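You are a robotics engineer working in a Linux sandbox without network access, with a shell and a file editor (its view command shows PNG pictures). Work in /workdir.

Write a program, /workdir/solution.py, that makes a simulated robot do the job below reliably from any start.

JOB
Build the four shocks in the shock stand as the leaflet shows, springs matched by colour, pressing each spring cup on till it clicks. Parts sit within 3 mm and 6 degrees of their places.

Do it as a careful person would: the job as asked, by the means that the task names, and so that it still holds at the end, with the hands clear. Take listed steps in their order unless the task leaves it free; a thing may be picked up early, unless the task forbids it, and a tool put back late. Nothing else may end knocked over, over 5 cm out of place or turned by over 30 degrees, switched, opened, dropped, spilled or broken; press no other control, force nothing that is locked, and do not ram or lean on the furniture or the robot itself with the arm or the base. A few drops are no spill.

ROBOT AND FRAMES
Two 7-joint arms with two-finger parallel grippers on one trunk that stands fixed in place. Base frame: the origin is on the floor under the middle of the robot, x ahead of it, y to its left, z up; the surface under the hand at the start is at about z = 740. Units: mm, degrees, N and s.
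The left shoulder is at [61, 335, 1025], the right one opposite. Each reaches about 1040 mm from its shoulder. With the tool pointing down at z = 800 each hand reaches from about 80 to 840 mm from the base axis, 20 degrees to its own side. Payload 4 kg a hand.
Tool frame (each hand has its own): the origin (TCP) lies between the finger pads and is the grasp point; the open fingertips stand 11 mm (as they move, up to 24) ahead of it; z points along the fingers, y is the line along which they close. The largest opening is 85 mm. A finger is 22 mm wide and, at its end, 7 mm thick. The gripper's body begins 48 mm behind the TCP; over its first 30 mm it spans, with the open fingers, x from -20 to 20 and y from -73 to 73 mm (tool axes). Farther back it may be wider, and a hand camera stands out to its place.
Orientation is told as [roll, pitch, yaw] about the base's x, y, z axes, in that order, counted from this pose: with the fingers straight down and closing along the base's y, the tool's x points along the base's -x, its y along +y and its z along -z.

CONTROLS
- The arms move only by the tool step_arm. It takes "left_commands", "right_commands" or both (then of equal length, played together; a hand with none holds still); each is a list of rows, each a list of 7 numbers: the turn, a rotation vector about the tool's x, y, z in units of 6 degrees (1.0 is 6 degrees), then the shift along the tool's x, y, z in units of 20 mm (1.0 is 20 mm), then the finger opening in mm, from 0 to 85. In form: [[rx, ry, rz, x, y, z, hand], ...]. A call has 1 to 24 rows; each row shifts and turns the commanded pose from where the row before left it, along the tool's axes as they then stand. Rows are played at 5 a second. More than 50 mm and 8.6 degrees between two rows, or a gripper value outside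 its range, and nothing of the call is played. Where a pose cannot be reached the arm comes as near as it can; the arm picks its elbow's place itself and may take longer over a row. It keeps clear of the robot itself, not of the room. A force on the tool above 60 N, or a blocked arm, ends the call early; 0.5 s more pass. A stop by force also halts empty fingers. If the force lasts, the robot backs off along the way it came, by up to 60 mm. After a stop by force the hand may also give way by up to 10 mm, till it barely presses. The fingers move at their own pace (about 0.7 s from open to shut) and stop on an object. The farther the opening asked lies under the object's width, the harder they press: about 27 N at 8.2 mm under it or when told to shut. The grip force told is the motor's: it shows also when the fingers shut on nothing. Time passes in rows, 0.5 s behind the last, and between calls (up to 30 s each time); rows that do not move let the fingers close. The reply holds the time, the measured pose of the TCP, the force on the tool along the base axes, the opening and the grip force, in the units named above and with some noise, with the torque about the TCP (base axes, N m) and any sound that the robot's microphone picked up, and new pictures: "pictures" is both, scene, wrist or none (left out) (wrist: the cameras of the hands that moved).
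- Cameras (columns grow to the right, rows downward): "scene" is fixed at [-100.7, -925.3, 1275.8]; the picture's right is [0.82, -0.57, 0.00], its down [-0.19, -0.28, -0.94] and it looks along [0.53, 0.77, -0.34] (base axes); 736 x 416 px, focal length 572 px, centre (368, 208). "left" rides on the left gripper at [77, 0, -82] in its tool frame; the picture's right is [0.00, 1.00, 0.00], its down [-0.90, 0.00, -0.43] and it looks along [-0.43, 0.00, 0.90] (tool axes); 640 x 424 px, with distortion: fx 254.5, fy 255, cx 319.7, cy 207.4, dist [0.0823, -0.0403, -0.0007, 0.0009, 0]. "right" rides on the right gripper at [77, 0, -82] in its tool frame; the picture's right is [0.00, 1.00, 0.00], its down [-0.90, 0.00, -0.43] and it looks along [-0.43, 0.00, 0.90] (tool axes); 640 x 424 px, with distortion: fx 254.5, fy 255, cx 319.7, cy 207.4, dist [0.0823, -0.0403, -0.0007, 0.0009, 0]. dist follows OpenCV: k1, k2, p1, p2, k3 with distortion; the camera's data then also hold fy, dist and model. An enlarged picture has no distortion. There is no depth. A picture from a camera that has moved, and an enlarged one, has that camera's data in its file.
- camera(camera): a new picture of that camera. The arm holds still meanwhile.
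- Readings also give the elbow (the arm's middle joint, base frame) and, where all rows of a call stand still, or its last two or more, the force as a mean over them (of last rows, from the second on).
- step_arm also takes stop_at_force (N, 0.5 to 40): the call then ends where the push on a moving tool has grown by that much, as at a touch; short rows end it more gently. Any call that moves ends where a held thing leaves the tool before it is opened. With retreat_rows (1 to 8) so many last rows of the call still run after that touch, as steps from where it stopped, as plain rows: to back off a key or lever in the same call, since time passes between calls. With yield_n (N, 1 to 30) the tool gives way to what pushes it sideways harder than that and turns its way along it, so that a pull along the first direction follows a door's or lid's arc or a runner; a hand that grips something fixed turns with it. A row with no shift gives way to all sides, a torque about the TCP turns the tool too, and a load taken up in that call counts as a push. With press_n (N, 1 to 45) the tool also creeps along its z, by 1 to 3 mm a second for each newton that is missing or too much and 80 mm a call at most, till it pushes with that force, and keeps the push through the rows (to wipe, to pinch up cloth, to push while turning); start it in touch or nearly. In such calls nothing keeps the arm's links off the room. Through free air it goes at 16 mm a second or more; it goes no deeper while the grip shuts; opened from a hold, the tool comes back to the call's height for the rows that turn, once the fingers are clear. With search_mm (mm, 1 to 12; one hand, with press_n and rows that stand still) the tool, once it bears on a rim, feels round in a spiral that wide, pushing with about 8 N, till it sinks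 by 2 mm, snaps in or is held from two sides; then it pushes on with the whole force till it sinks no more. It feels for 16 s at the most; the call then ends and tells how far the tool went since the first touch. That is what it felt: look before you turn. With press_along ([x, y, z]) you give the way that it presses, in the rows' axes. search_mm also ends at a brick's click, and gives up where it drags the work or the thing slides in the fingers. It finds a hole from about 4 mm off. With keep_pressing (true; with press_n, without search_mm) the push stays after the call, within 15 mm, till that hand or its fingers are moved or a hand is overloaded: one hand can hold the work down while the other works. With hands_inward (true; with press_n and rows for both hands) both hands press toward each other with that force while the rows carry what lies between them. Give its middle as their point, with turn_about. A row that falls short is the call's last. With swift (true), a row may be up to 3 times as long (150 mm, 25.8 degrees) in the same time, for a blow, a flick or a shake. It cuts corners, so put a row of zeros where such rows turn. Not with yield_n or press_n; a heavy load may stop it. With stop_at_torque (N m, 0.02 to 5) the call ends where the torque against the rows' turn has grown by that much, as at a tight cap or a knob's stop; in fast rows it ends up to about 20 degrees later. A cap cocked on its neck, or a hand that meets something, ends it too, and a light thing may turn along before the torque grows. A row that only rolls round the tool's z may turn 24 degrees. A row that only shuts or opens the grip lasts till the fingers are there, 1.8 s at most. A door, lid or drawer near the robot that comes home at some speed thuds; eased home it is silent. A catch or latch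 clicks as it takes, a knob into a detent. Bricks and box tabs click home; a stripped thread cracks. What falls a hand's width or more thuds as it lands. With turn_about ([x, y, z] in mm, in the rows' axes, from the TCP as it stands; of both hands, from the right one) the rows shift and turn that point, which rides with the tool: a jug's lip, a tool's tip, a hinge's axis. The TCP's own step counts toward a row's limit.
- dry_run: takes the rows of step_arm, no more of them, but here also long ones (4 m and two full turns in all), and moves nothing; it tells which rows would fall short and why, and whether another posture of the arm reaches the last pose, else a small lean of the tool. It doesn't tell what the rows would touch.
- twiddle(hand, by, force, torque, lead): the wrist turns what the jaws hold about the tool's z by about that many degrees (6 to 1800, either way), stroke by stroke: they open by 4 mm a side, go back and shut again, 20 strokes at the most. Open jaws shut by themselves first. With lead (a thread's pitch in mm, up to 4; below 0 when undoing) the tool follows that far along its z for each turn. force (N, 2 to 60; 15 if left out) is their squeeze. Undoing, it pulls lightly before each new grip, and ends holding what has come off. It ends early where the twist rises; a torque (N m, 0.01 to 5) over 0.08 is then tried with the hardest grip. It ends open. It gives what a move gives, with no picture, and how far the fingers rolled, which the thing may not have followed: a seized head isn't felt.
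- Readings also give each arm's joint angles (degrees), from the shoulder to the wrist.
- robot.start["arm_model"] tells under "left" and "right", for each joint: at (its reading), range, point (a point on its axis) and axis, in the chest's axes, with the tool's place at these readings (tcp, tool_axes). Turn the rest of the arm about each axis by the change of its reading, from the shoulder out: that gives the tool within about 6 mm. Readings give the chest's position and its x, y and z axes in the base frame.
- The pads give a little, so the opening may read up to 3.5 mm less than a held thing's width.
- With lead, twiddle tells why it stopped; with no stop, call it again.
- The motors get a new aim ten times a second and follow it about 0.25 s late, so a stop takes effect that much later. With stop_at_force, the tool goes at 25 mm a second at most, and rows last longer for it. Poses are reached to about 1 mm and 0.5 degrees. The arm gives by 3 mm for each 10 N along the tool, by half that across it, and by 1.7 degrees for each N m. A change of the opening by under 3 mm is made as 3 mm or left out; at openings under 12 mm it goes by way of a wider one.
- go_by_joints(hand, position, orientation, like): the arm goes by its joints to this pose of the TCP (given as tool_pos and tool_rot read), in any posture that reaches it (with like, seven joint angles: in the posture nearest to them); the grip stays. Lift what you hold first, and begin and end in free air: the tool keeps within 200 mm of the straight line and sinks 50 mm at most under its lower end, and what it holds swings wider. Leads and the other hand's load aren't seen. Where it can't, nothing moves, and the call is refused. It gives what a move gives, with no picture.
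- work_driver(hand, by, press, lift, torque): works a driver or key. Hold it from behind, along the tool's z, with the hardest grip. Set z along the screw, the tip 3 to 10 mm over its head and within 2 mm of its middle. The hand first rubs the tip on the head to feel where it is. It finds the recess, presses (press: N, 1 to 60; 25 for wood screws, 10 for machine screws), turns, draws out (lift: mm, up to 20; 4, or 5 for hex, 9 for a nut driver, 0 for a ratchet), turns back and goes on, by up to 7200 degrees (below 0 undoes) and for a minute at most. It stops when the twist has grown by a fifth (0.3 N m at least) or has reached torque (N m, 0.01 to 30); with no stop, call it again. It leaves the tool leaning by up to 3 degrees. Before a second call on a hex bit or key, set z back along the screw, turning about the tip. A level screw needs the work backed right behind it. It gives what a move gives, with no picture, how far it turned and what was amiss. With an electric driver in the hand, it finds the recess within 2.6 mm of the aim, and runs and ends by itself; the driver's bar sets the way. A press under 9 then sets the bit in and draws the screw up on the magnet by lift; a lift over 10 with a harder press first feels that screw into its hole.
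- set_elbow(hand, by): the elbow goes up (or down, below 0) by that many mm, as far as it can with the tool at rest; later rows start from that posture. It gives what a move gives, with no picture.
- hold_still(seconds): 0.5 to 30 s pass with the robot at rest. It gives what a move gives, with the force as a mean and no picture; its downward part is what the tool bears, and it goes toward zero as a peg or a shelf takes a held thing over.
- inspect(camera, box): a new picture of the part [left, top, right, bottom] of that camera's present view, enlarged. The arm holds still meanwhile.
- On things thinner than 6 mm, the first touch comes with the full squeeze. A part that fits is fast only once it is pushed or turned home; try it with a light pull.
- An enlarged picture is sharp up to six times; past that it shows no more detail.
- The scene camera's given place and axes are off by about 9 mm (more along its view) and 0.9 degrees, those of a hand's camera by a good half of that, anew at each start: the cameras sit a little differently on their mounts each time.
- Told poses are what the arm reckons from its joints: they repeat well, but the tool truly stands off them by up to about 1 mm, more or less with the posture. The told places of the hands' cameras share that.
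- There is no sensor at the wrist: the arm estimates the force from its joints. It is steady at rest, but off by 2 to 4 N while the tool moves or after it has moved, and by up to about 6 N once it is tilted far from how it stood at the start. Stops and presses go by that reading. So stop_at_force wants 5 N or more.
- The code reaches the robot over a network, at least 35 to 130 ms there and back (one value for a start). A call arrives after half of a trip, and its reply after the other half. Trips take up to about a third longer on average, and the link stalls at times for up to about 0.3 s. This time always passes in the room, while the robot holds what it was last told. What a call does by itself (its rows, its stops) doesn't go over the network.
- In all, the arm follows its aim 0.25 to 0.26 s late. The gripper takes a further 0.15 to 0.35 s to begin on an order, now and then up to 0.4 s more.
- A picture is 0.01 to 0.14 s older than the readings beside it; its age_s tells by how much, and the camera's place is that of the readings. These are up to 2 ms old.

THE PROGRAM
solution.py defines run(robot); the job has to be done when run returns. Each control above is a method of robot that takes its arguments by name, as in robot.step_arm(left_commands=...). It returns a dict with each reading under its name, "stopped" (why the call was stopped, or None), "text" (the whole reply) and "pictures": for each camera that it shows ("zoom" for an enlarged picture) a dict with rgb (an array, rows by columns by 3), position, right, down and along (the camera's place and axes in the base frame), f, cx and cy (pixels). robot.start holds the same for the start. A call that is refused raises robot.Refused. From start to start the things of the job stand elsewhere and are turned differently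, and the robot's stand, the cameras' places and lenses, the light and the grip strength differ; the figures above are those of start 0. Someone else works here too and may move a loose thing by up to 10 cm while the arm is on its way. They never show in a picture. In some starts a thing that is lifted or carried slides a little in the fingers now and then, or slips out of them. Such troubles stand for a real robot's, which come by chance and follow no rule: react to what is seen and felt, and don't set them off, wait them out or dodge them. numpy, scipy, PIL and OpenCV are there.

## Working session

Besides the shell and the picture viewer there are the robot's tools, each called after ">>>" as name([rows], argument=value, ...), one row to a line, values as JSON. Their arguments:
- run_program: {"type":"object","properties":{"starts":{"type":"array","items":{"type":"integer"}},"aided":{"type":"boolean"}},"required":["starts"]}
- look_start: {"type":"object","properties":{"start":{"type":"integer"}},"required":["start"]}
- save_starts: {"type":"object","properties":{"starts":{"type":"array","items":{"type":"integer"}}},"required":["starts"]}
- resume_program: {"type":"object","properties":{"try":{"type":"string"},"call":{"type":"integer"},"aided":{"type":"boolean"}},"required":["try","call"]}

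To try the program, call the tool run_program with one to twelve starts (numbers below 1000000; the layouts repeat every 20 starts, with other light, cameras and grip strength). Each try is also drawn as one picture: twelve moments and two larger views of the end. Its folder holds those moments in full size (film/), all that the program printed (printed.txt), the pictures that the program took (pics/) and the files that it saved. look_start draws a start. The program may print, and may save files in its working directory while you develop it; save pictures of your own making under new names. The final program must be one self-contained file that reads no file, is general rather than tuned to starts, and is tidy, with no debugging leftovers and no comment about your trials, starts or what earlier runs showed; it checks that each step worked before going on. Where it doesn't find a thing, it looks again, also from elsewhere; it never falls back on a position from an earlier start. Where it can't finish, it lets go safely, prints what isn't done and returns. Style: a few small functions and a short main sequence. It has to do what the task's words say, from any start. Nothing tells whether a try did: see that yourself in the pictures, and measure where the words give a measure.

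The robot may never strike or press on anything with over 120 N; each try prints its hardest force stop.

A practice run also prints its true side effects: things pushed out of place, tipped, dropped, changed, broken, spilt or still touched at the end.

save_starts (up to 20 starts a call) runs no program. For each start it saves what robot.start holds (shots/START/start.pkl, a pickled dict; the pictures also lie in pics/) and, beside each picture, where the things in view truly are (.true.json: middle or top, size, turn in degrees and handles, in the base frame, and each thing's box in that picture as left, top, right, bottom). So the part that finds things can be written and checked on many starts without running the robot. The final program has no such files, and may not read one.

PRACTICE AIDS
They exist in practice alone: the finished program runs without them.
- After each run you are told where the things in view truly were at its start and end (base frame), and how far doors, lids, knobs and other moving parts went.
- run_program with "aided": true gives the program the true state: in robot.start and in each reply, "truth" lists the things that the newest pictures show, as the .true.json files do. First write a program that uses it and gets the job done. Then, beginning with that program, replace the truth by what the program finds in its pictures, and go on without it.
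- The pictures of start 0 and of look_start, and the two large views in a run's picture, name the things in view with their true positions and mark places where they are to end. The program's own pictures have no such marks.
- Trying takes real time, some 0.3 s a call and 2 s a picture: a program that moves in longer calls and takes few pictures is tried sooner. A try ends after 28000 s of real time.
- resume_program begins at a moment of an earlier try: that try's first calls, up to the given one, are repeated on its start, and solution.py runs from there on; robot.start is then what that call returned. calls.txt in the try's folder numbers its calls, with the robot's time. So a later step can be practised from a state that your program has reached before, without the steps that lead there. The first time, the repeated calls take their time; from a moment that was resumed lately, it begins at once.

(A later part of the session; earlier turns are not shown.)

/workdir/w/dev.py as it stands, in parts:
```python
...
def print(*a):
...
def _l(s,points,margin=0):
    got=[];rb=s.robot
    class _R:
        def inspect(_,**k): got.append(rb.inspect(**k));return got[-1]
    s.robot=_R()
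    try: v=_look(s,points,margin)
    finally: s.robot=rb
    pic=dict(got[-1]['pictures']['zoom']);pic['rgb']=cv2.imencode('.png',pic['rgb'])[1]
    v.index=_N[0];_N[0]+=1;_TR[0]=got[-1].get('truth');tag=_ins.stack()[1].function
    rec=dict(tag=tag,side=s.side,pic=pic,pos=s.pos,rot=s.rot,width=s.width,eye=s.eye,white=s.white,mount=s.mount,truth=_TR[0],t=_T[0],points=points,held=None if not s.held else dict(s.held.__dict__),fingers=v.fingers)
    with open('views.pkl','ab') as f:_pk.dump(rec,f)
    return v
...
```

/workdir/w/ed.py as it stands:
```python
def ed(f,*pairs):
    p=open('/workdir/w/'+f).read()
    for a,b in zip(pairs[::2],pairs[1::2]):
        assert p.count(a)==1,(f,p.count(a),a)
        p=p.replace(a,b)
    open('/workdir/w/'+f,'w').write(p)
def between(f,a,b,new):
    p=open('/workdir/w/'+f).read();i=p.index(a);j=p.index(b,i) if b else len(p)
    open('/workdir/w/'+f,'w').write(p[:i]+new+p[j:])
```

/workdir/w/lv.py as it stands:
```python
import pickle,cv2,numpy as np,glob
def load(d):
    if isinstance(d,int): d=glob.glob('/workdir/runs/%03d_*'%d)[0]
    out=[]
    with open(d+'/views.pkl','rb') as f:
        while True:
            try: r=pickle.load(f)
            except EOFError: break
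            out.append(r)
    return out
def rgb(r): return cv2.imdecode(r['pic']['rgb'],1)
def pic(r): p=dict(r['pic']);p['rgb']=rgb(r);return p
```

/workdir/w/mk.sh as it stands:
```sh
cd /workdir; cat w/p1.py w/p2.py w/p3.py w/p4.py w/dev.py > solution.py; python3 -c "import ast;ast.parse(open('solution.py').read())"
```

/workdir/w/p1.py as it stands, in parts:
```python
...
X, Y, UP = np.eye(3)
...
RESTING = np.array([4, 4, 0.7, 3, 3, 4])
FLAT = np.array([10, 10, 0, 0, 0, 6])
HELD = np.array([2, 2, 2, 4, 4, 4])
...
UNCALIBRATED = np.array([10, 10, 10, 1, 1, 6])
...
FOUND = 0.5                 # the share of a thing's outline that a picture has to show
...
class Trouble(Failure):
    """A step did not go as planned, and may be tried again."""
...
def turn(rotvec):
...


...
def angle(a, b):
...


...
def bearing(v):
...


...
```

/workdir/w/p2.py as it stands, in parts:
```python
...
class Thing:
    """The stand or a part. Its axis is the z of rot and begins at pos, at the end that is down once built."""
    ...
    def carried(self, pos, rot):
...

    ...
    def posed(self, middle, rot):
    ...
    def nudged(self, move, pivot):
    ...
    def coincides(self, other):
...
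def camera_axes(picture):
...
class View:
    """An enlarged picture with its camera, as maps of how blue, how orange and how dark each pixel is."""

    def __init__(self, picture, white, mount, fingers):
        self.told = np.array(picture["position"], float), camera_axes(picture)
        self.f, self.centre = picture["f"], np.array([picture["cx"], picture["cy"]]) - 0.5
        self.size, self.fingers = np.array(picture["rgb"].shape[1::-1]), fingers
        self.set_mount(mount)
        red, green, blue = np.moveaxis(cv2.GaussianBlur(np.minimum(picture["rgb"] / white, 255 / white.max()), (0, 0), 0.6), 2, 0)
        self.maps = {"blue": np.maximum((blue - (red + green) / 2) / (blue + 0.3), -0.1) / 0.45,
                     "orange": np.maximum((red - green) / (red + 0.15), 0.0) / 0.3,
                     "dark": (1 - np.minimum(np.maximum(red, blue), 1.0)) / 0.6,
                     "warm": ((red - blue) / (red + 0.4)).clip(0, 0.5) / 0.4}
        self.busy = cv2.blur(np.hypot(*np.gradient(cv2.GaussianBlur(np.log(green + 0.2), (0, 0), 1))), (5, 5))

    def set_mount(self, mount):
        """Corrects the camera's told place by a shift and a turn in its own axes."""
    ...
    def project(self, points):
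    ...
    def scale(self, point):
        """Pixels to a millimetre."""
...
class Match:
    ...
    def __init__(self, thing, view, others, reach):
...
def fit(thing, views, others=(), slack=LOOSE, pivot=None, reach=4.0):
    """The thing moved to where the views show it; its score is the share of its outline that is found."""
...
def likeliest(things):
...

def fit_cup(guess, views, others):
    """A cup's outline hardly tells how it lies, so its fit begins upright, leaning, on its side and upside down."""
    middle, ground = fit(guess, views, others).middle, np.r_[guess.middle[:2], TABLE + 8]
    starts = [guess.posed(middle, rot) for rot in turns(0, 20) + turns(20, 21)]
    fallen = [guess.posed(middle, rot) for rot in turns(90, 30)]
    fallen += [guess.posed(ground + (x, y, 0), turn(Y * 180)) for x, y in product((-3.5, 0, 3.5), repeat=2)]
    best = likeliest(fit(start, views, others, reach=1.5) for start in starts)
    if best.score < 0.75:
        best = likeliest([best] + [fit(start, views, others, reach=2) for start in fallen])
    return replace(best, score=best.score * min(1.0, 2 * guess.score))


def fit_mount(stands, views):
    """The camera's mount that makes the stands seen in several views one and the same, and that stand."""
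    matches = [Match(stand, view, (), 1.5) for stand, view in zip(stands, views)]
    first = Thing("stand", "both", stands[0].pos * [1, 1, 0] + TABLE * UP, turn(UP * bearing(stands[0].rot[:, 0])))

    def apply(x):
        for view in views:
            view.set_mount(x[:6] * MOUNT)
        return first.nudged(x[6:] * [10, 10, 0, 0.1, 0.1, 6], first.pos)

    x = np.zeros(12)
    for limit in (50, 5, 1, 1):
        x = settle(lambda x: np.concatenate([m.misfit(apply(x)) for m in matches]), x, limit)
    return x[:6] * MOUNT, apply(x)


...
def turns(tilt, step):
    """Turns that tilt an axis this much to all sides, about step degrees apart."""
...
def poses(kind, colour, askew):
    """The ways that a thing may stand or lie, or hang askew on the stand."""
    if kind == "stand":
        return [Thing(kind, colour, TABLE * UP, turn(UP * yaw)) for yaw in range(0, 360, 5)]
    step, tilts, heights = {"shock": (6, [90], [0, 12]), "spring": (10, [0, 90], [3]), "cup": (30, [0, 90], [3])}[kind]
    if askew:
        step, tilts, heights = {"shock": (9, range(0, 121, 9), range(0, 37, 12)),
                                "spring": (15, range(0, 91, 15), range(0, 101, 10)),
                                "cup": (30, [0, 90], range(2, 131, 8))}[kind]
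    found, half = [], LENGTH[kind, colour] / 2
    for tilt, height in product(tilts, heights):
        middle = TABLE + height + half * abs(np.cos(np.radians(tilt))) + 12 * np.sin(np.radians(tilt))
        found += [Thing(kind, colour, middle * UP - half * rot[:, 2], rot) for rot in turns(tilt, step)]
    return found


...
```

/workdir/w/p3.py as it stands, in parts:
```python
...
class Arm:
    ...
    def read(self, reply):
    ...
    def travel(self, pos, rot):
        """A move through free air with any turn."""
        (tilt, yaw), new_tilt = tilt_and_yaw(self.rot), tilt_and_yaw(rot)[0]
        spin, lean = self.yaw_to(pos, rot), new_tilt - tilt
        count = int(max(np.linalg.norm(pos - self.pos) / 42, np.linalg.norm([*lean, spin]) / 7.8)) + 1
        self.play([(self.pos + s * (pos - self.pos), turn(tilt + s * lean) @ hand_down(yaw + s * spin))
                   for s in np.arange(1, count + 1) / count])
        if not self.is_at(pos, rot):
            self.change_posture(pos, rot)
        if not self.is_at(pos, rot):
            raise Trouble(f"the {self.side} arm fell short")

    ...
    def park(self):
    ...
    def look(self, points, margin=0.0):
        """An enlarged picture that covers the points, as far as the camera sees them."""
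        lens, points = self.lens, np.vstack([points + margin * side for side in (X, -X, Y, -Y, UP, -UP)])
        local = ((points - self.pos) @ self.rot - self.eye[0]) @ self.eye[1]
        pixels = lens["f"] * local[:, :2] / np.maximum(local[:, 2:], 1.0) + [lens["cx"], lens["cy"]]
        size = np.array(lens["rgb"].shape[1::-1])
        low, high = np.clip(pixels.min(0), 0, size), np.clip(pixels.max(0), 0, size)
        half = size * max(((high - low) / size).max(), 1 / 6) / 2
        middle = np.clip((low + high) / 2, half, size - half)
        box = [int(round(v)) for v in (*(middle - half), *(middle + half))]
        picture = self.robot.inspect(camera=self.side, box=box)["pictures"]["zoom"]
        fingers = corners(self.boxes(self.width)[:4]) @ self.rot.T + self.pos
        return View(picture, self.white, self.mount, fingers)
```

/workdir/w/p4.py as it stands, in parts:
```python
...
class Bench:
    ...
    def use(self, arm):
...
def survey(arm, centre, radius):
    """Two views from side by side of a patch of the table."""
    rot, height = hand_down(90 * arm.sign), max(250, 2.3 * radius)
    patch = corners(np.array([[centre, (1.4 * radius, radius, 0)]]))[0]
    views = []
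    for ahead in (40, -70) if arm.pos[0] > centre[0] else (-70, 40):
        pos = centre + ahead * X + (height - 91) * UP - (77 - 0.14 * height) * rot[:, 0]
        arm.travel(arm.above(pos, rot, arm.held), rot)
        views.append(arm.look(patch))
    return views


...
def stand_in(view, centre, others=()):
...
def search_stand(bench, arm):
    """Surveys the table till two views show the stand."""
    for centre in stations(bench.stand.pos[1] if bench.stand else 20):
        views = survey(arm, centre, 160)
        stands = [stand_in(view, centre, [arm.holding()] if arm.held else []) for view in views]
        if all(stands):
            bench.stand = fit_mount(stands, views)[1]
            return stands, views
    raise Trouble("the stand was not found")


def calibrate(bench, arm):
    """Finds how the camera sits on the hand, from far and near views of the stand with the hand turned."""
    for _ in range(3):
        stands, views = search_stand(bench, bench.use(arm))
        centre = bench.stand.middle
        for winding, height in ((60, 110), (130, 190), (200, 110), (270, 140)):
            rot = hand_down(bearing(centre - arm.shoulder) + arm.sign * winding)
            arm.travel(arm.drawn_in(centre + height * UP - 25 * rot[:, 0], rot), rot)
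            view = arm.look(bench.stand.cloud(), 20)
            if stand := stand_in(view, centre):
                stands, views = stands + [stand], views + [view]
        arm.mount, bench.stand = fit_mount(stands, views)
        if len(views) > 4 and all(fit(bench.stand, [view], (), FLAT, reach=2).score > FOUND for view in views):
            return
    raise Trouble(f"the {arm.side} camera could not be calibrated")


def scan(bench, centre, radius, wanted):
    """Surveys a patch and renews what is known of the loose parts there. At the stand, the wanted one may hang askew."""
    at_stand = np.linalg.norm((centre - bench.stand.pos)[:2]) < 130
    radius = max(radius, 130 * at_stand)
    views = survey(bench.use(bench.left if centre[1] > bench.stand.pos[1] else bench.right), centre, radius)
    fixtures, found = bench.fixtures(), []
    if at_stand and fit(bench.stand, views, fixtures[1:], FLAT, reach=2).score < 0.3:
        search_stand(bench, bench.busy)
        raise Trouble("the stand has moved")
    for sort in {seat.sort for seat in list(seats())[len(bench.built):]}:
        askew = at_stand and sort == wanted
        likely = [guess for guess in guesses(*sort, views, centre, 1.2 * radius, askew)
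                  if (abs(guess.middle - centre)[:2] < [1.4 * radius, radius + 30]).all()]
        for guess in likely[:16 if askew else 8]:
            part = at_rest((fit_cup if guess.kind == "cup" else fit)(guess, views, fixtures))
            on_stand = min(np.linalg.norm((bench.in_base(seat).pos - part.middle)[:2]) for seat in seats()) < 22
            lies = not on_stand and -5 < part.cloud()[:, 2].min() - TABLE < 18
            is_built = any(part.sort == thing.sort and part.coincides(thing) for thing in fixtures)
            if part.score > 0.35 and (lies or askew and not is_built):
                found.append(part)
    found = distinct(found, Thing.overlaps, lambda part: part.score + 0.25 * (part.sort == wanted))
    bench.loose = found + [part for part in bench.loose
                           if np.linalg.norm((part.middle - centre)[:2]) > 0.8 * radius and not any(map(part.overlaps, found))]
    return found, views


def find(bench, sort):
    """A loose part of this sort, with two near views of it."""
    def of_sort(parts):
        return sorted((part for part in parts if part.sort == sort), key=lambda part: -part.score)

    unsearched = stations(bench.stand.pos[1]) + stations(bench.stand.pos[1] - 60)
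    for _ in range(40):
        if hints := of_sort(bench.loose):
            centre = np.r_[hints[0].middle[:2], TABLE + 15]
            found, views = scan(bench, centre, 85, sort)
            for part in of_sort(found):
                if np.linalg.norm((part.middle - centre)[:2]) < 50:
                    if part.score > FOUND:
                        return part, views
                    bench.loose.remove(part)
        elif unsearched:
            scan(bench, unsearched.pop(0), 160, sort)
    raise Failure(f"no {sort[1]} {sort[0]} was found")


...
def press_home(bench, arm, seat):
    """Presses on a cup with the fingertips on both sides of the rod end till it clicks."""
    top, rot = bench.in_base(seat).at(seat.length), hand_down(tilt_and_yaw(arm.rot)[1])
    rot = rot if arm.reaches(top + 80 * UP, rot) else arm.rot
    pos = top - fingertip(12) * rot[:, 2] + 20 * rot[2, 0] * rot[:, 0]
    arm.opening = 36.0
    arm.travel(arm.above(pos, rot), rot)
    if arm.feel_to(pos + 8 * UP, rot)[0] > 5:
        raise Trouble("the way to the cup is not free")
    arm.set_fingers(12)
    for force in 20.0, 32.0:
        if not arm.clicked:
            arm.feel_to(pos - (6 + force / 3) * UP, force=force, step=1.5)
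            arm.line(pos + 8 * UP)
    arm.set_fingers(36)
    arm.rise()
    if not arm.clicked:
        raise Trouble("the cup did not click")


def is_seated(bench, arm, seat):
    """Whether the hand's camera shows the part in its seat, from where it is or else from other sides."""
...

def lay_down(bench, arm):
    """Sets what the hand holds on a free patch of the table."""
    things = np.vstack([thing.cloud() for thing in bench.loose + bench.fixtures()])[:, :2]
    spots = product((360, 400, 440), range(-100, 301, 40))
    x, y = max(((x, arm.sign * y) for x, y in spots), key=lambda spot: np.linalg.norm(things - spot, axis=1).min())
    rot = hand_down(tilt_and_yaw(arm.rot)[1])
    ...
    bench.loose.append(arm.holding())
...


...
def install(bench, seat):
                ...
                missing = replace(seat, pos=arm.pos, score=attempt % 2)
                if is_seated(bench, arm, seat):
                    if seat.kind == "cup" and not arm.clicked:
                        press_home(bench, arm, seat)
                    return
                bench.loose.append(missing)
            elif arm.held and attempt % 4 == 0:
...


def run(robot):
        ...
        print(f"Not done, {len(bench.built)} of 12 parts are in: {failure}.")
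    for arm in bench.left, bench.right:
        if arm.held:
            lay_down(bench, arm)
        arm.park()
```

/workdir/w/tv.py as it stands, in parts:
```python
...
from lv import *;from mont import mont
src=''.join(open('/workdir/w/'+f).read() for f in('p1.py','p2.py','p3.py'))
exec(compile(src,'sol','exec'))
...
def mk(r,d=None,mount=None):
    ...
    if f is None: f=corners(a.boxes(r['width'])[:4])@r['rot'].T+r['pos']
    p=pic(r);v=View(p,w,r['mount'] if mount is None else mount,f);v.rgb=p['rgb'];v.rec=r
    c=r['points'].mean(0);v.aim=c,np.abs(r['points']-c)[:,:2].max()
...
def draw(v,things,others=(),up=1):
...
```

```bash
cd /workdir/w; cat > t13.py <<'E'
from sv import *
from multiprocessing import Pool
np.set_printoptions(precision=2)
def mk2(r,how):
    v=mk(r)
    if how: v.told=r['pos']+r['rot']@r['eye'][0],r['rot']@r['eye'][1];v.set_mount(r['mount'])
    return v
def job(d):
    L=load(d);out=[]
    for side,idx in ('left',range(0,6)),('right',range(8,14)):
        res=[]
        T=[t for t in L[idx[-1]]['truth'] if 'stand' in t['name']][0];true=Thing('stand','both',np.array(T['centre'])-17*UP,turn(UP*T['yaw']))
        for how in 0,1:
            V=[mk2(L[i],how) for i in idx]
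            for v in V: v.set_mount(np.zeros(6))
            st=[fit(true,[v],(),UNCALIBRATED,reach=8) for v in V]
            if min(s.score for s in st)<.6: break
            m,s=fit_mount(st,V);F=[fit(s,[v],(),FLAT,reach=2) for v in V]
            e=np.array([f.pos-s.pos for f in F]);rms=np.sqrt((e**2).sum(1).mean())
            later=[]
            for r in L[16:]:
                if r['tag']=='renew_stand' and r['side']==side and len(later)<6:
                    v=mk2(r,how);v.set_mount(m);f=fit(s,[v],[Thing(**r['held']).carried(r['pos'],r['rot'])] if r['held'] else [],FLAT,reach=3)
                    if f.score>.5: later.append(f.pos-s.pos)
            res.append('rms %.2f later %.2f err %s m %s'%(rms,np.sqrt((np.array(later)**2).sum(1).mean()) if later else -1,(s.pos-true.pos)[:2],m[:3]))
        out.append(d[-3:]+' '+side[0]+' '+' | '.join(res))
    return out
with Pool(2) as p:
    for o in p.map(job,sorted(glob.glob('/workdir/runs/012_*'))[:8]): print(*o,sep='\n')
E
python3 t13.py
```

```text
112 l rms 0.20 later 0.39 err [0.33 0.29] m [ 2.89 -1.03  0.32] | rms 0.24 later 0.28 err [0.36 0.35] m [ 2.15 -0.19  0.8 ]
112 r rms 0.16 later 0.46 err [ 1.42 -0.5 ] m [ 4.73  3.2  -0.12] | rms 0.14 later 0.55 err [ 0.19 -0.11] m [ 3.46  2.94 -0.26]
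120 l rms 0.11 later -1.00 err [0.38 0.34] m [ 1.8  -4.91  3.1 ] | rms 0.19 later -1.00 err [0.46 0.6 ] m [ 2.75 -5.28  2.93]
120 r rms 0.07 later 0.26 err [-0.01  1.76] m [ 0.21  2.52 -9.36] | rms 0.26 later 0.55 err [0.49 0.7 ] m [-1.2   2.46 -9.22]
123 l rms 0.12 later 0.72 err [-1.21  0.05] m [-9.08  1.92 -5.67] | rms 0.10 later 0.56 err [-0.74 -0.04] m [-8.84  2.77 -5.08]
123 r rms 0.14 later 0.46 err [-0.28  1.1 ] m [-2.62  2.24  4.47] | rms 0.23 later 0.59 err [-1.17  0.26] m [-3.75  2.38  4.62]
125 l rms 0.15 later -1.00 err [-0.4  -0.31] m [-0.42  7.29  2.94] | rms 0.16 later -1.00 err [-0.44 -0.29] m [-0.05  7.43  3.06]
125 r rms 0.21 later 0.62 err [-1.36  0.79] m [ 1.87 -2.76 -1.45] | rms 0.20 later 0.27 err [-0.88  0.43] m [ 1.69 -2.28 -1.02]
127 l rms 0.13 later 0.40 err [-0.11  1.04] m [ 0.03 -4.69 15.94] | rms 0.16 later 0.46 err [-0.09  0.49] m [-0.5  -4.15 16.27]
127 r rms 0.19 later 0.54 err [0.06 0.68] m [ 3.37 -1.42  2.42] | rms 0.23 later 0.54 err [-0.06  1.15] m [ 4.09 -1.6   1.92]
131 l rms 0.15 later 0.25 err [ 0.59 -0.35] m [-3.21  0.09 -2.14] | rms 0.16 later 0.24 err [ 0.07 -0.18] m [-1.89 -0.37 -2.58]
131 r rms 0.19 later 0.24 err [-0.81 -0.73] m [1.84 3.99 2.47] | rms 0.22 later 0.26 err [ 0.24 -0.06] m [1.79 4.53 3.13]
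133 l rms 0.13 later 0.31 err [0.04 0.1 ] m [ 1.6   3.42 -3.03] | rms 0.20 later 0.17 err [-0.31  0.31] m [ 1.45  3.62 -3.11]
133 r rms 0.18 later 0.36 err [-0.49  0.32] m [-0.87  3.26 -3.57] | rms 0.15 later 0.37 err [0.33 0.57] m [-1.86  3.98 -2.87]
137 l rms 0.25 later 0.34 err [-0.72  0.18] m [ 0.38  0.12 -9.38] | rms 0.21 later 0.43 err [-0.05 -0.23] m [ 1.16  1.   -9.14]
137 r rms 0.18 later 0.52 err [ 0.44 -0.73] m [ 0.95 -7.25 -1.  ] | rms 0.19 later 0.60 err [-0.65 -0.05] m [ 0.06 -8.29 -1.75]
```

```bash
cd /workdir/w; grep -h CAL ../runs/012_*/log.txt ../runs/011_*/log.txt | awk '{print $0}' | cut -c1-110 | paste - - | sed 's/tilt 0\/0//g; s/  */ /g' ; cat > t14.py <<'E'
from sv import *
np.set_printoptions(precision=2)
for d,idx in ('012_start149',range(8,14)),('011_start109',range(8,14)):
    L=load('/workdir/runs/'+d)
    T=[t for t in L[idx[-1]]['truth'] if 'stand' in t['name']][0];true=Thing('stand','both',np.array(T['centre'])-17*UP,turn(UP*T['yaw']));print(T['yaw'],T['centre'])
    V=[mk(L[i]) for i in idx];c=true.middle
    st=[stand_in(v,c) for v in V];print([None if s is None else round(s.score,2) for s in st],[L[i]['pic']['age_s'] for i in idx])
    V=[v for v,s in zip(V,st) if s];st=[s for s in st if s]
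    m,s=fit_mount(st,V);print(m,s.pos,bearing(s.rot[:,0]))
    for v in V:
        f=fit(s,[v],(),FLAT,reach=4);print('   %.2f'%f.score,f.pos-s.pos,'%.2f'%(bearing(f.rot[:,0])-bearing(s.rot[:,0])),v.pos)
E
python3 t14.py
```

```text
CAL left [ 2.8 -1.6 0.2 -0.1 0.2 0.2] err [ 0.2 0.3 -0. ] yaw 170.1 v6	CAL right [ 5.4 3.6 0. 0.4 0.1 -0.1] err [ 1.4 -0.5 -0. ] yaw 169.1 v14
CAL left [ 1.9 -4.7 3.1 0. -0.1 0.2] err [ 0.4 0.4 -0. ] yaw -145.9 v6	CAL right [-1.3 2.5 -9.3 0.4 1.2 -1. ] err [ 0.1 1.8 -0. ] yaw -144.4 v14
CAL left [-8.4 2.2 -5.7 0.6 -0.5 1.4] err [-1.2 -0.1 -0. ] yaw -59.3 v6	CAL right [-2.6 2.3 4.5 -0.3 0.2 0.5] err [-0.3 1.1 -0. ] yaw -57.9 v14
CAL left [-0.3 7.4 3. -0. -0.4 -0.5] err [-0.4 -0.3 -0. ] yaw 21.6 v6	CAL right [ 2.4 -2.7 -1.5 -0.1 -0.3 -0.5] err [-1.4 0.8 -0. ] yaw 21.6 v14
CAL left [-0.1 -5. 15.9 -0.4 0.3 -0.2] err [-0.1 1. -0. ] yaw 65.9 v6	CAL right [ 2.7 -1.8 2.1 -0.5 0.6 -0.3] err [ 0. 0.7 -0. ] yaw 66.4 v14
CAL left [-3.2 0.2 -2.2 0.2 -0.2 0.2] err [ 0.6 -0.3 -0. ] yaw 17.2 v6	CAL right [ 2.4 4.6 2.6 0.1 -0.3 0.9] err [-0.9 -0.7 -0. ] yaw 16.7 v14
CAL left [ 0.9 3.3 -3.2 0. 0.4 0.5] err [ 0. 0.1 -0. ] yaw 54.7 v6	CAL right [-0.7 3.2 -3.7 -0.2 -0. -0.6] err [-0.5 0.3 -0. ] yaw 55.1 v14
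CAL left [ 0.4 0.2 -9.5 0.3 0.3 -0.9] err [-0.7 0.2 -0. ] yaw -103.3 v6	CAL right [ 0.9 -7.5 -1. -0.2 -0.4 0.5] err [ 0.5 -0.7 -0. ] yaw -103.7 v14
CAL left [ -0.1 -4.8 -12.3 -0.4 0.3 -1.2] err [ 1.2 -1. -0. ] yaw 149.7 v6	CAL right [-5.7 0. -4.2 -0. 0.5 -0.3] err [ 0.9 0.4 -0. ] yaw 149.2 v14
CAL left [ -1.9 0. -10.4 -0.1 0. -0.8] err [-0.3 0.8 -0. ] yaw -41.4 v6	CAL right [ 1.3 5.9 -2.5 -0.2 0.8 -0.3] err [ 0.2 -0.5 -0. ] yaw -41.4 v14
CAL left [-0.4 -2.2 -3.3 -0.1 -0.5 -0.5] err [ 0. 0.7 -0. ] yaw 45.5 v6	CAL right [ 0.9 -2. -6.5 -0.5 -0.7 0.7] err [ 1. 0.2 -0. ] yaw 43.7 v14
CAL left [-0.2 2.7 -4.2 -0.1 0.3 -0.6] err [ 0.4 -0.3 -0. ] yaw 152.3 v6	CAL right [ 0.7 2.1 -4.4 -0. -0.8 0.9] err [ 0.6 -1.5 -0. ] yaw 150.5 v14
CAL left [-2.5 -6. 1.7 0.1 -0.2 -0. ] err [ 0.4 -0.3 -0. ] yaw 44.7 v6	CAL right [ 0.6 -0.1 4.1 0.4 0.4 0.4] err [-1.3 -0.3 -0. ] yaw 44.7 v14
CAL left [ 2.1 -2.6 3.6 0.7 0.7 -0.5] err [ 0.2 0.7 -0. ] yaw -58.2 v6	CAL right [-2.2 3.7 3.2 0.2 -0.4 0.3] err [-0.7 -1. -0. ] yaw -58.3 v14
CAL left [-0.1 5. 8.7 -0.2 0.5 -0. ] err [-1. -0.6 -0. ] yaw 133.8 v6	CAL right [-3.7 -3.2 -8.5 0.3 -0.4 0.2] err [-0.1 0.4 -0. ] yaw 133.2 v14
CAL left [-1.6 8.4 -0. 0.1 0.5 -0.2] err [-0.7 -0.5 -0. ] yaw 105.3 v6	CAL right [ 0.9 -3.8 5.7 0.2 -0.3 0.1] err [-0.6 -0.1 -0. ] yaw 104.7 v14
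CAL left [-0.9 1. 3.7 0.4 0.4 -0.3] err [ 0.6 -0.7 -0. ] yaw 36.2 v6	CAL right [-8.9 0.7 6.1 0.6 0.9 -0.1] err [-0.8 1.7 -0. ] yaw 36.0 v14
CAL left [ 3.8 2.4 2.7 0.3 0.4 -0.7] err [-0.6 -0.2 -0. ] yaw 152.2 v6	CAL right [ 1.7 3.7 -6.1 -0.2 0.4 0.5] err [-1.4 -0.7 -0. ] yaw 150.9 v14
CAL left [-3.3 3.4 0.1 -0.3 -0.2 0.1] err [ 0.7 -1.1 -0. ] yaw 53.3 v6	CAL right [-2.3 -4.3 -5.4 -0.3 -0.1 0.3] err [ 0.3 -0.7 -0. ] yaw 53.0 v14
CAL left [ 2.9 -1.1 0.4 0. 0.2 0.2] err [ 0.3 0.3 -0. ] yaw 170.0 v6	CAL right [ 4.6 3.5 -0.1 0.4 0.3 -0.3] err [ 1.5 -0.4 -0. ] yaw 169.4 v14
CAL left [ 0.3 2.2 -3.5 -0.7 -0.2 0. ] err [-0.6 -0.2 -0. ] yaw -37.9 v6	CAL right [-3.1 -6.4 -4.9 -0.2 0.2 0.1] err [ 0.7 -1.4 -0. ] yaw -37.9 v14
CAL left [ 0.3 -4.1 1.1 0.1 -0.1 -0.2] err [ 0.3 -0.2 -0. ] yaw -82.3 v6	CAL right [ 3.3 2.3 6.4 -0.4 -0.7 -0.3] err [-0.8 -0.7 -0. ] yaw -82.6 v14
152.0 [430.0, 27.0, 757.0]Traceback (most recent call last):
  File "/workdir/w/t14.py", line 7, in <module>
    st=[stand_in(v,c) for v in V];print([None if s is None else round(s.score,2) for s in st],[L[i]['pic']['age_s'] for i in idx])
        ^^^^^^^^
NameError: name 'stand_in' is not defined
```

```bash
cd /workdir/w; sed -i "s/('p1.py','p2.py','p3.py')/('p1.py','p2.py','p3.py','p4.py')/" tv.py; sed -i "s/('011_start109',range(8,14))/('011_start109',range(8,14)),('012_start120',range(8,14)),('012_start141',range(8,14))/" t14.py; python3 t14.py
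```

```text
152.0 [430.0, 27.0, 757.0]
[np.float64(0.94), np.float64(0.95), np.float64(0.92), np.float64(0.96), np.float64(0.96), np.float64(0.89)] [0.101, 0.121, 0.111, 0.115, 0.121, 0.104]
[-0.26  1.74 -4.37 -0.1  -0.2  -0.76] [430.78  25.33 740.  ] 152.29602511388615
   0.92 [0.08 0.   0.  ] 0.02 [ 406.34   77.51 1117.69]
   0.90 [0.2  0.04 0.  ] -0.08 [ 520.56   77.5  1116.39]
   0.81 [ 0.78 -0.51  0.  ] -0.05 [384.22  46.94 953.19]
   0.96 [-0.42  0.09  0.  ] 0.10 [ 430.19   84.58 1032.59]
   0.94 [0.67 0.21 0.  ] 0.04 [481.28  53.94 951.99]
   0.89 [-0.44 -0.08  0.  ] 0.09 [470.69  -4.53 982.89]
152.0 [430.0, 27.0, 757.0]
[np.float64(0.93), np.float64(0.94), np.float64(0.96), np.float64(0.96), np.float64(0.95), np.float64(0.94)] [0.026, 0.031, 0.029, 0.018, 0.025, 0.048]
[ 1.12  4.04 -6.08 -0.11  0.66 -0.08] [428.68  26.3  740.  ] 151.54663470935833
   0.94 [-0.11 -0.09  0.  ] 0.09 [ 410.51   77.28 1120.63]
   0.90 [ 0.08 -0.    0.  ] -0.02 [ 521.26   77.69 1118.22]
   0.91 [-0.03  0.08  0.  ] -0.05 [377.83  48.34 954.33]
   0.95 [0.07 0.11 0.  ] -0.00 [ 422.91   83.36 1035.32]
   0.95 [-0.12 -0.    0.  ] -0.04 [472.88  54.37 954.23]
   0.94 [ 0.09 -0.05  0.  ] 0.05 [461.29  -2.99 984.52]
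-146.0 [528.0, -6.0, 757.0]
[np.float64(0.91), np.float64(0.9), np.float64(0.98), np.float64(0.89), np.float64(0.9), np.float64(0.93)] [0.026, 0.032, 0.033, 0.025, 0.016, 0.018]
[ 0.21  2.52 -9.36  0.35  0.56  0.39] [527.99  -4.24 740.  ] -146.05141522472175
   0.91 [0.   0.02 0.  ] -0.12 [ 409.85   48.87 1121.13]
   0.80 [ 0.1  -0.05  0.  ] 0.02 [ 519.94   47.19 1122.65]
   0.98 [-0.08 -0.    0.  ] -0.03 [478.07  24.75 957.33]
   0.89 [0.01 0.01 0.  ] -0.05 [ 530.51   54.31 1037.34]
   0.91 [-0.03 -0.06  0.  ] 0.04 [577.88  16.2  956.53]
   0.93 [0.04 0.05 0.  ] 0.10 [556.52 -43.01 987.23]
45.0 [501.0, 20.0, 757.0]
[np.float64(0.96), np.float64(0.93), np.float64(0.89), np.float64(0.91), np.float64(0.95), np.float64(0.93)] [0.098, 0.1, 0.117, 0.101, 0.109, 0.099]
[ 0.53 -1.61 -6.39 -0.39 -0.58  0.58] [502.    20.22 740.  ] 43.85005359622523
   0.96 [-0.27  0.02  0.  ] 0.06 [ 409.93   77.22 1116.47]
   0.92 [0.47 0.13 0.  ] -0.04 [ 522.03   75.31 1117.98]
   0.89 [ 0.12 -0.09  0.  ] -0.07 [453.    38.86 952.58]
   0.91 [-0.09 -0.07  0.  ] 0.05 [ 505.84   71.48 1033.09]
   0.96 [0.45 0.39 0.  ] 0.19 [558.88  34.   951.76]
   0.93 [-0.2  -0.08  0.  ] -0.11 [536.98 -27.21 983.89]
```

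```bash
cd /workdir/w; python3 - <<'E'
from ed import ed,between
between('p2.py','def fit_cup','def fit_mount','''def fit_cup(guess, views, others):
    """A cup's outline hardly tells how it lies, so its fit begins upright, leaning, on its side and upside down."""
    middle = fit(guess, views, others).middle
    best = likeliest(fit(guess.posed(middle, rot), views, others, reach=1.5) for rot in turns(0, 20) + turns(20, 21))
    if best.score < 0.75:
        starts = [guess.posed(guess.middle + 3 * UP, rot) for rot in turns(90, 30)]
        starts += [guess.posed(guess.middle + (x, y, -3), turn(Y * 180)) for x, y in product((-3, 0, 3), repeat=2)]
        best = likeliest([best] + [fit(start, views, others, reach=3) for start in starts])
    return replace(best, score=best.score * min(1.0, 2 * guess.score))


''')
ed('p2.py','''"cup": (30, [0, 90], [3])}''','''"cup": (30, [0], [3])}''','''"cup": (30, [0, 90], range(2, 131, 8))''','''"cup": (30, [0], range(2, 131, 8))''',
'''    def __init__(self, picture, white, mount, fingers):
        self.told = np.array(picture["position"], float), camera_axes(picture)''','''    def __init__(self, picture, position, white, mount, fingers):
        self.told = position, camera_axes(picture)''')
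ed('p3.py','''        lens, points = self.lens,''','''        self.read(self.robot.hold_still(seconds=0.5))
        lens, points = self.lens,''','''View(picture, self.white''','''View(picture, self.pos + self.rot @ self.eye[0], self.white''')
ed('p4.py','''            return stands, views
''','''            return views
''','''        stands, views = search_stand(bench, bench.use(arm))
        centre = bench.stand.middle
''','''        views = search_stand(bench, bench.use(arm))
        stands, centre = [bench.stand] * len(views), bench.stand.middle
''')
ed('tv.py','''v=View(p,w,''','''v=View(p,r['pos']+r['rot']@r['eye'][0] if r.get('new') else np.array(p['position'],float),w,''')
ed('dev.py','''rec=dict(tag=tag,''','''rec=dict(new=1,tag=tag,''','''        def inspect(_,**k):''','''        def hold_still(_,**k): return rb.hold_still(**k)
        def inspect(_,**k):''')
E
time python3 surtest.py inv,side,up,lean,none
```

```text
cpu 9.788571120833334
0 up 30 of 31 [0.6  0.92] err [-0.03 -0.2   0.1 ] [1.   0.85 0.91]
0 lean 5 of 6 [0.61 0.82] err [ 0.03 -0.75 -0.1 ] [0.91 1.11 1.04]
0 side 2 of 2 [0.75 0.76] err [0.57 1.13 0.71] [0.11 0.2  0.41]
0 inv 7 of 8 [0.53 0.77] err [ 0.52 -0.15 -0.28] [0.25 0.83 0.76]
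1 up 42 of 43 [0.54 0.92] err [ 0.13 -0.56 -1.01] [1.07 0.82 0.94]
1 lean 7 of 8 [0.64 0.84] err [ 0.37  0.23 -0.96] [1.25 0.39 0.9 ]
1 side 2 of 2 [0.75 0.76] err [ 0.78  1.83 -1.25] [0.06 0.08 0.81]
1 inv 4 of 9 [0.75 0.79] err [ 0.17 -0.39 -0.51] [0.24 0.55 0.85]
false 56 over .5: 10
FALSE 011_start103 6 160 rank 0 g 0.51 s 0.53 tilt 89 short shock absorber 41
FALSE 011_start103 6 160 rank 1 g 0.49 s 0.54 tilt 94 long shock absorber 51
FALSE 011_start104 50 85 rank 4 g 0.27 s 0.45 tilt 24 long coil spring 39
FALSE 011_start109 6 160 rank 0 g 0.50 s 0.49 tilt 89 short shock absorber 39
FALSE 011_start109 6 160 rank 1 g 0.49 s 0.51 tilt 85 long shock absorber 50
BAD 011_start109 50 85 0 rank 1 g 0.87 s 0.63 tilt 0 [-1.9  -2.34 -6.78]
FALSE 011_start109 50 85 rank 3 g 0.45 s 0.46 tilt 89 short coil spring 24
BAD 011_start109 78 85 24 rank 2 g 0.83 s 0.59 tilt 23 [-0.08  0.4  -4.63]
FALSE 011_start115 6 160 rank 0 g 0.53 s 0.54 tilt 85 short shock absorber 40
FALSE 011_start115 6 160 rank 1 g 0.52 s 0.60 tilt 85 long shock absorber 52
FALSE 012_start127 6 160 rank 0 g 0.43 s 0.46 tilt 89 short shock absorber 36
FALSE 012_start127 6 160 rank 1 g 0.42 s 0.48 tilt 89 long shock absorber 45
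FALSE 012_start127 48 85 rank 4 g 0.51 s 0.54 tilt 89 short coil spring 18
FALSE 012_start133 6 160 rank 0 g 0.59 s 0.53 tilt 89 long shock absorber 49
FALSE 012_start133 6 160 rank 1 g 0.58 s 0.50 tilt 85 short shock absorber 42
FALSE 012_start133 6 160 rank 2 g 0.48 s 0.49 tilt 86 long shock absorber 51
FALSE 012_start133 16 85 rank 1 g 0.51 s 0.45 tilt 95 long shock absorber 48
FALSE 012_start139 6 160 rank 0 g 0.46 s 0.46 tilt 85 short shock absorber 38
FALSE 012_start139 6 160 rank 1 g 0.43 s 0.47 tilt 86 long shock absorber 47
MISS 012_start141 127 85 180 [(0, 0.6)]
BAD 012_start149 14 160 23 rank 3 g 0.89 s 0.65 tilt 24 [ 1.93 -1.48 -3.71]
BAD 012_start149 14 160 0 rank 0 g 0.93 s 0.70 tilt 0 [ 2.05 -2.68 -6.88]
FALSE 013_start120 30 160 rank 1 g 0.48 s 0.61 tilt 89 short shock absorber 43
BAD 013_start120 36 160 180 rank 1 g 0.73 s 0.77 tilt 9 [ 0.51 -0.19 -0.33]
BAD 013_start120 36 160 180 rank 0 g 0.73 s 0.80 tilt 18 [ 0.92 -0.48 -0.54]
FALSE 013_start120 36 160 rank 3 g 0.45 s 0.58 tilt 93 long shock absorber 50
FALSE 013_start120 36 160 rank 5 g 0.43 s 0.46 tilt 85 short shock absorber 45
FALSE 013_start125 27 160 rank 1 g 0.42 s 0.46 tilt 84 short shock absorber 43
MISS 013_start138 30 160 180 [(2, 0.57)]
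BAD 013_start138 36 160 180 rank 1 g 0.54 s 0.68 tilt 155 [ 1.39 -1.03 -0.43]
FALSE 013_start138 36 160 rank 2 g 0.41 s 0.53 tilt 12 short coil spring 20
MISS 013_start138 42 160 180 [(0, 0.55)]
real	5m7.346s
user	9m51.192s
sys	0m0.618s
```

```bash
cd /workdir/w; cat > t11.py <<'E'
from tv import *
S=pickle.load(open('surset.pkl','rb'));ims=[]
for run,i,kind,c,rad,a,b in S:
    if (run[-3:],i) not in [('141',127),('138',44),('138',30),('138',42),('125',29),('120',36)] or kind!='inv': continue
    V=[mk(a),mk(b)];n=0
    for t in a['truth']:
        p=np.array(t['centre'],float)
        if 'cup' in t['name'] and t['tilt']>150 and (abs(p-c)[:2]<[1.2*rad,.85*rad]).all() and n<1:
            n+=1;f=fit(Thing('cup','dark',p,np.eye(3)).posed(p,turn(Y*180)),V,reach=2)
            print(run,i,int(rad),'from truth %.2f'%f.score,f.middle-p,'%d'%angle(f.axis,UP),a['mount'])
            for v in V:
                up=int(round(7/v.scale(p)));im=draw(v,[f],up=up);q=(v.project(p)*up).astype(int);h=130;ims.append(cv2.copyMakeBorder(im,h,h,h,h,0)[q[1]:q[1]+2*h,q[0]:q[0]+2*h])
while len(ims)%4: ims.append(ims[0]*0)
cv2.imwrite('a.png',np.vstack([np.hstack(ims[k:k+4]) for k in range(0,len(ims),4)]))
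E
python3 t11.py
```

```text
012_start141 127 85 from truth 0.51 [ 0.6 -0.9 -0.7] 175 [-0.4 -2.2 -3.3 -0.1 -0.5 -0.5]
013_start120 36 160 from truth 0.92 [ 0.4  0.  -1.3] 176 [ 1.8 -5.2  3.2 -0.1 -0.1  0.1]
013_start125 29 85 from truth 0.70 [ 0.4 -0.2 -1.8] 177 [-0.9  7.1  2.8 -0.1 -0.2 -0.6]
013_start138 30 160 from truth 0.68 [ 1.9 -1.  -2.5] 156 [-4.4  2.  -4.3  0.5  0.   0.2]
013_start138 42 160 from truth 0.56 [-0.3  0.2 -3.1] 173 [ -0.5  -5.8 -12.   -0.7   0.4  -1.2]
013_start138 44 85 from truth 0.54 [ 1.  -1.3 -0.2] 177 [ -0.5  -5.8 -12.   -0.7   0.4  -1.2]
```

View /workdir/w/a.png

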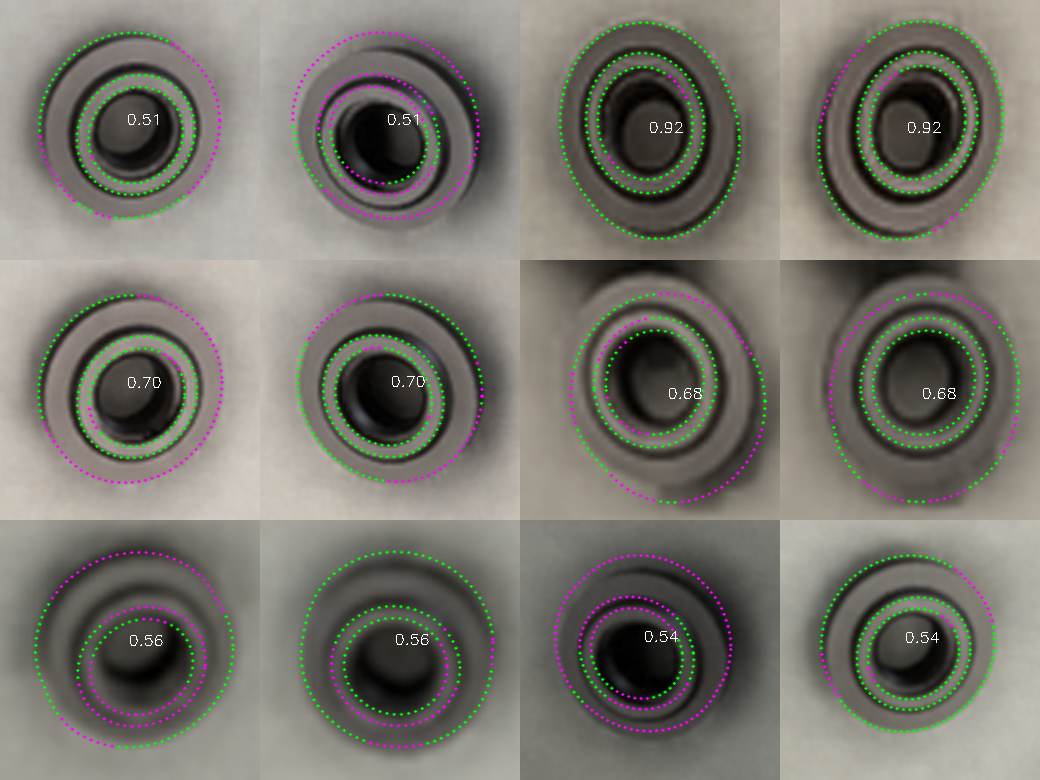

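```bash
cd /workdir/w; python3 - <<'E'
from ed import ed,between
ed('p2.py','if best.score < 0.75:','if best.score < 0.85:')
ed('p3.py','''np.linalg.norm([*lean, spin]) / 7.8)''','''(np.linalg.norm(lean) + abs(spin)) / 8.4)''')
ed('p4.py','''            is_built = any(part.sort == thing.sort and part.coincides(thing) for thing in fixtures)
''','''            is_built = any(part.sort == thing.sort and np.linalg.norm(part.middle - thing.middle) < 14 for thing in fixtures)
''','''                    if part.score > FOUND:
                        return part, views
''','''                    failures = sum(np.linalg.norm(place - part.middle) < 40 for place, _ in bench.blocked)
                    if part.score > FOUND + 0.1 * failures * (len(unsearched) > 9):
                        return part, views
''','''    """Presses on a cup with the fingertips on both sides of the rod end till it clicks."""''','''    """Presses on a cup with the fingertips on both sides of the rod end. Returns whether it clicked."""''',
'''    if not arm.clicked:
        raise Trouble("the cup did not click")
''','''    return arm.clicked
''','''                if is_seated(bench, arm, seat):
                    if seat.kind == "cup" and not arm.clicked:
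                        press_home(bench, arm, seat)
                    return
''','''                if is_home(bench, arm, seat):
                    return
''','''def lay_down(''','''def is_home(bench, arm, seat):
    """Whether the part is in its seat for good, which a cup is only once it has clicked."""
    for _ in range(2):
        if not is_seated(bench, arm, seat):
            return False
        if seat.kind != "cup" or arm.clicked or press_home(bench, arm, seat):
            return True
    return False


def lay_down(''','''    for arm in bench.left, bench.right:
        if arm.held:
            lay_down(bench, arm)
        arm.park()''','''    for arm in bench.left, bench.right:
        try:
            if arm.held:
                lay_down(bench, arm)
            arm.park()
        except Trouble as trouble:
            print(f"The {arm.side} arm is not cleared away: {trouble}.")''')
E
cat > cupcls.py <<'E'
from tv import *
from multiprocessing import Pool
S=pickle.load(open('cupset.pkl','rb'))
def one(k):
    o=S[k];v=mk(o[-1]);c=Thing(**o[5]);oth=[Thing(**x) for x in o[6]];sl=RESTING if o[2]=='pick' else HELD
    a=fit(c,[v],oth,sl);b=fit(a.nudged(np.r_[0,0,0,180*a.rot[:,1]],a.middle),[v],oth,sl)
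    return o[2],int((o[3]+45)//90),a.score,b.score,abs(angle(a.axis,UP)-o[3]),o[0],o[1]
with Pool(2) as p: R=p.map(one,range(len(S)))
np.set_printoptions(precision=2)
for key in sorted({r[:2] for r in R}):
    x=np.array([r[2:5] for r in R if r[:2]==key]);print(key,len(x),'true',np.percentile(x[:,0],[0,20,50]),'margin',np.percentile(x[:,0]-x[:,1],[0,20,50]),'tilt err',np.percentile(x[:,2],[50,80,100]))
E
python3 cupcls.py; bash mk.sh
```

```text
('is_seated', 0) 16 true [0.76 0.9  0.92] margin [0.13 0.16 0.19] tilt err [0.53 0.79 1.45]
('is_seated', 2) 24 true [0.78 0.85 0.9 ] margin [0.07 0.09 0.1 ] tilt err [1.12 1.24 1.45]
('measure_held', 0) 16 true [0.79 0.82 0.83] margin [0.29 0.3  0.38] tilt err [0.66 0.95 1.09]
('measure_held', 1) 18 true [0.43 0.62 0.78] margin [0.09 0.18 0.34] tilt err [ 0.8   8.33 10.66]
('measure_held', 2) 17 true [0.45 0.56 0.63] margin [-0.26 -0.16 -0.08] tilt err [ 2.36  8.61 11.93]
('pick', 0) 33 true [0.43 0.86 0.91] margin [0.03 0.27 0.33] tilt err [0.87 2.09 9.23]
```

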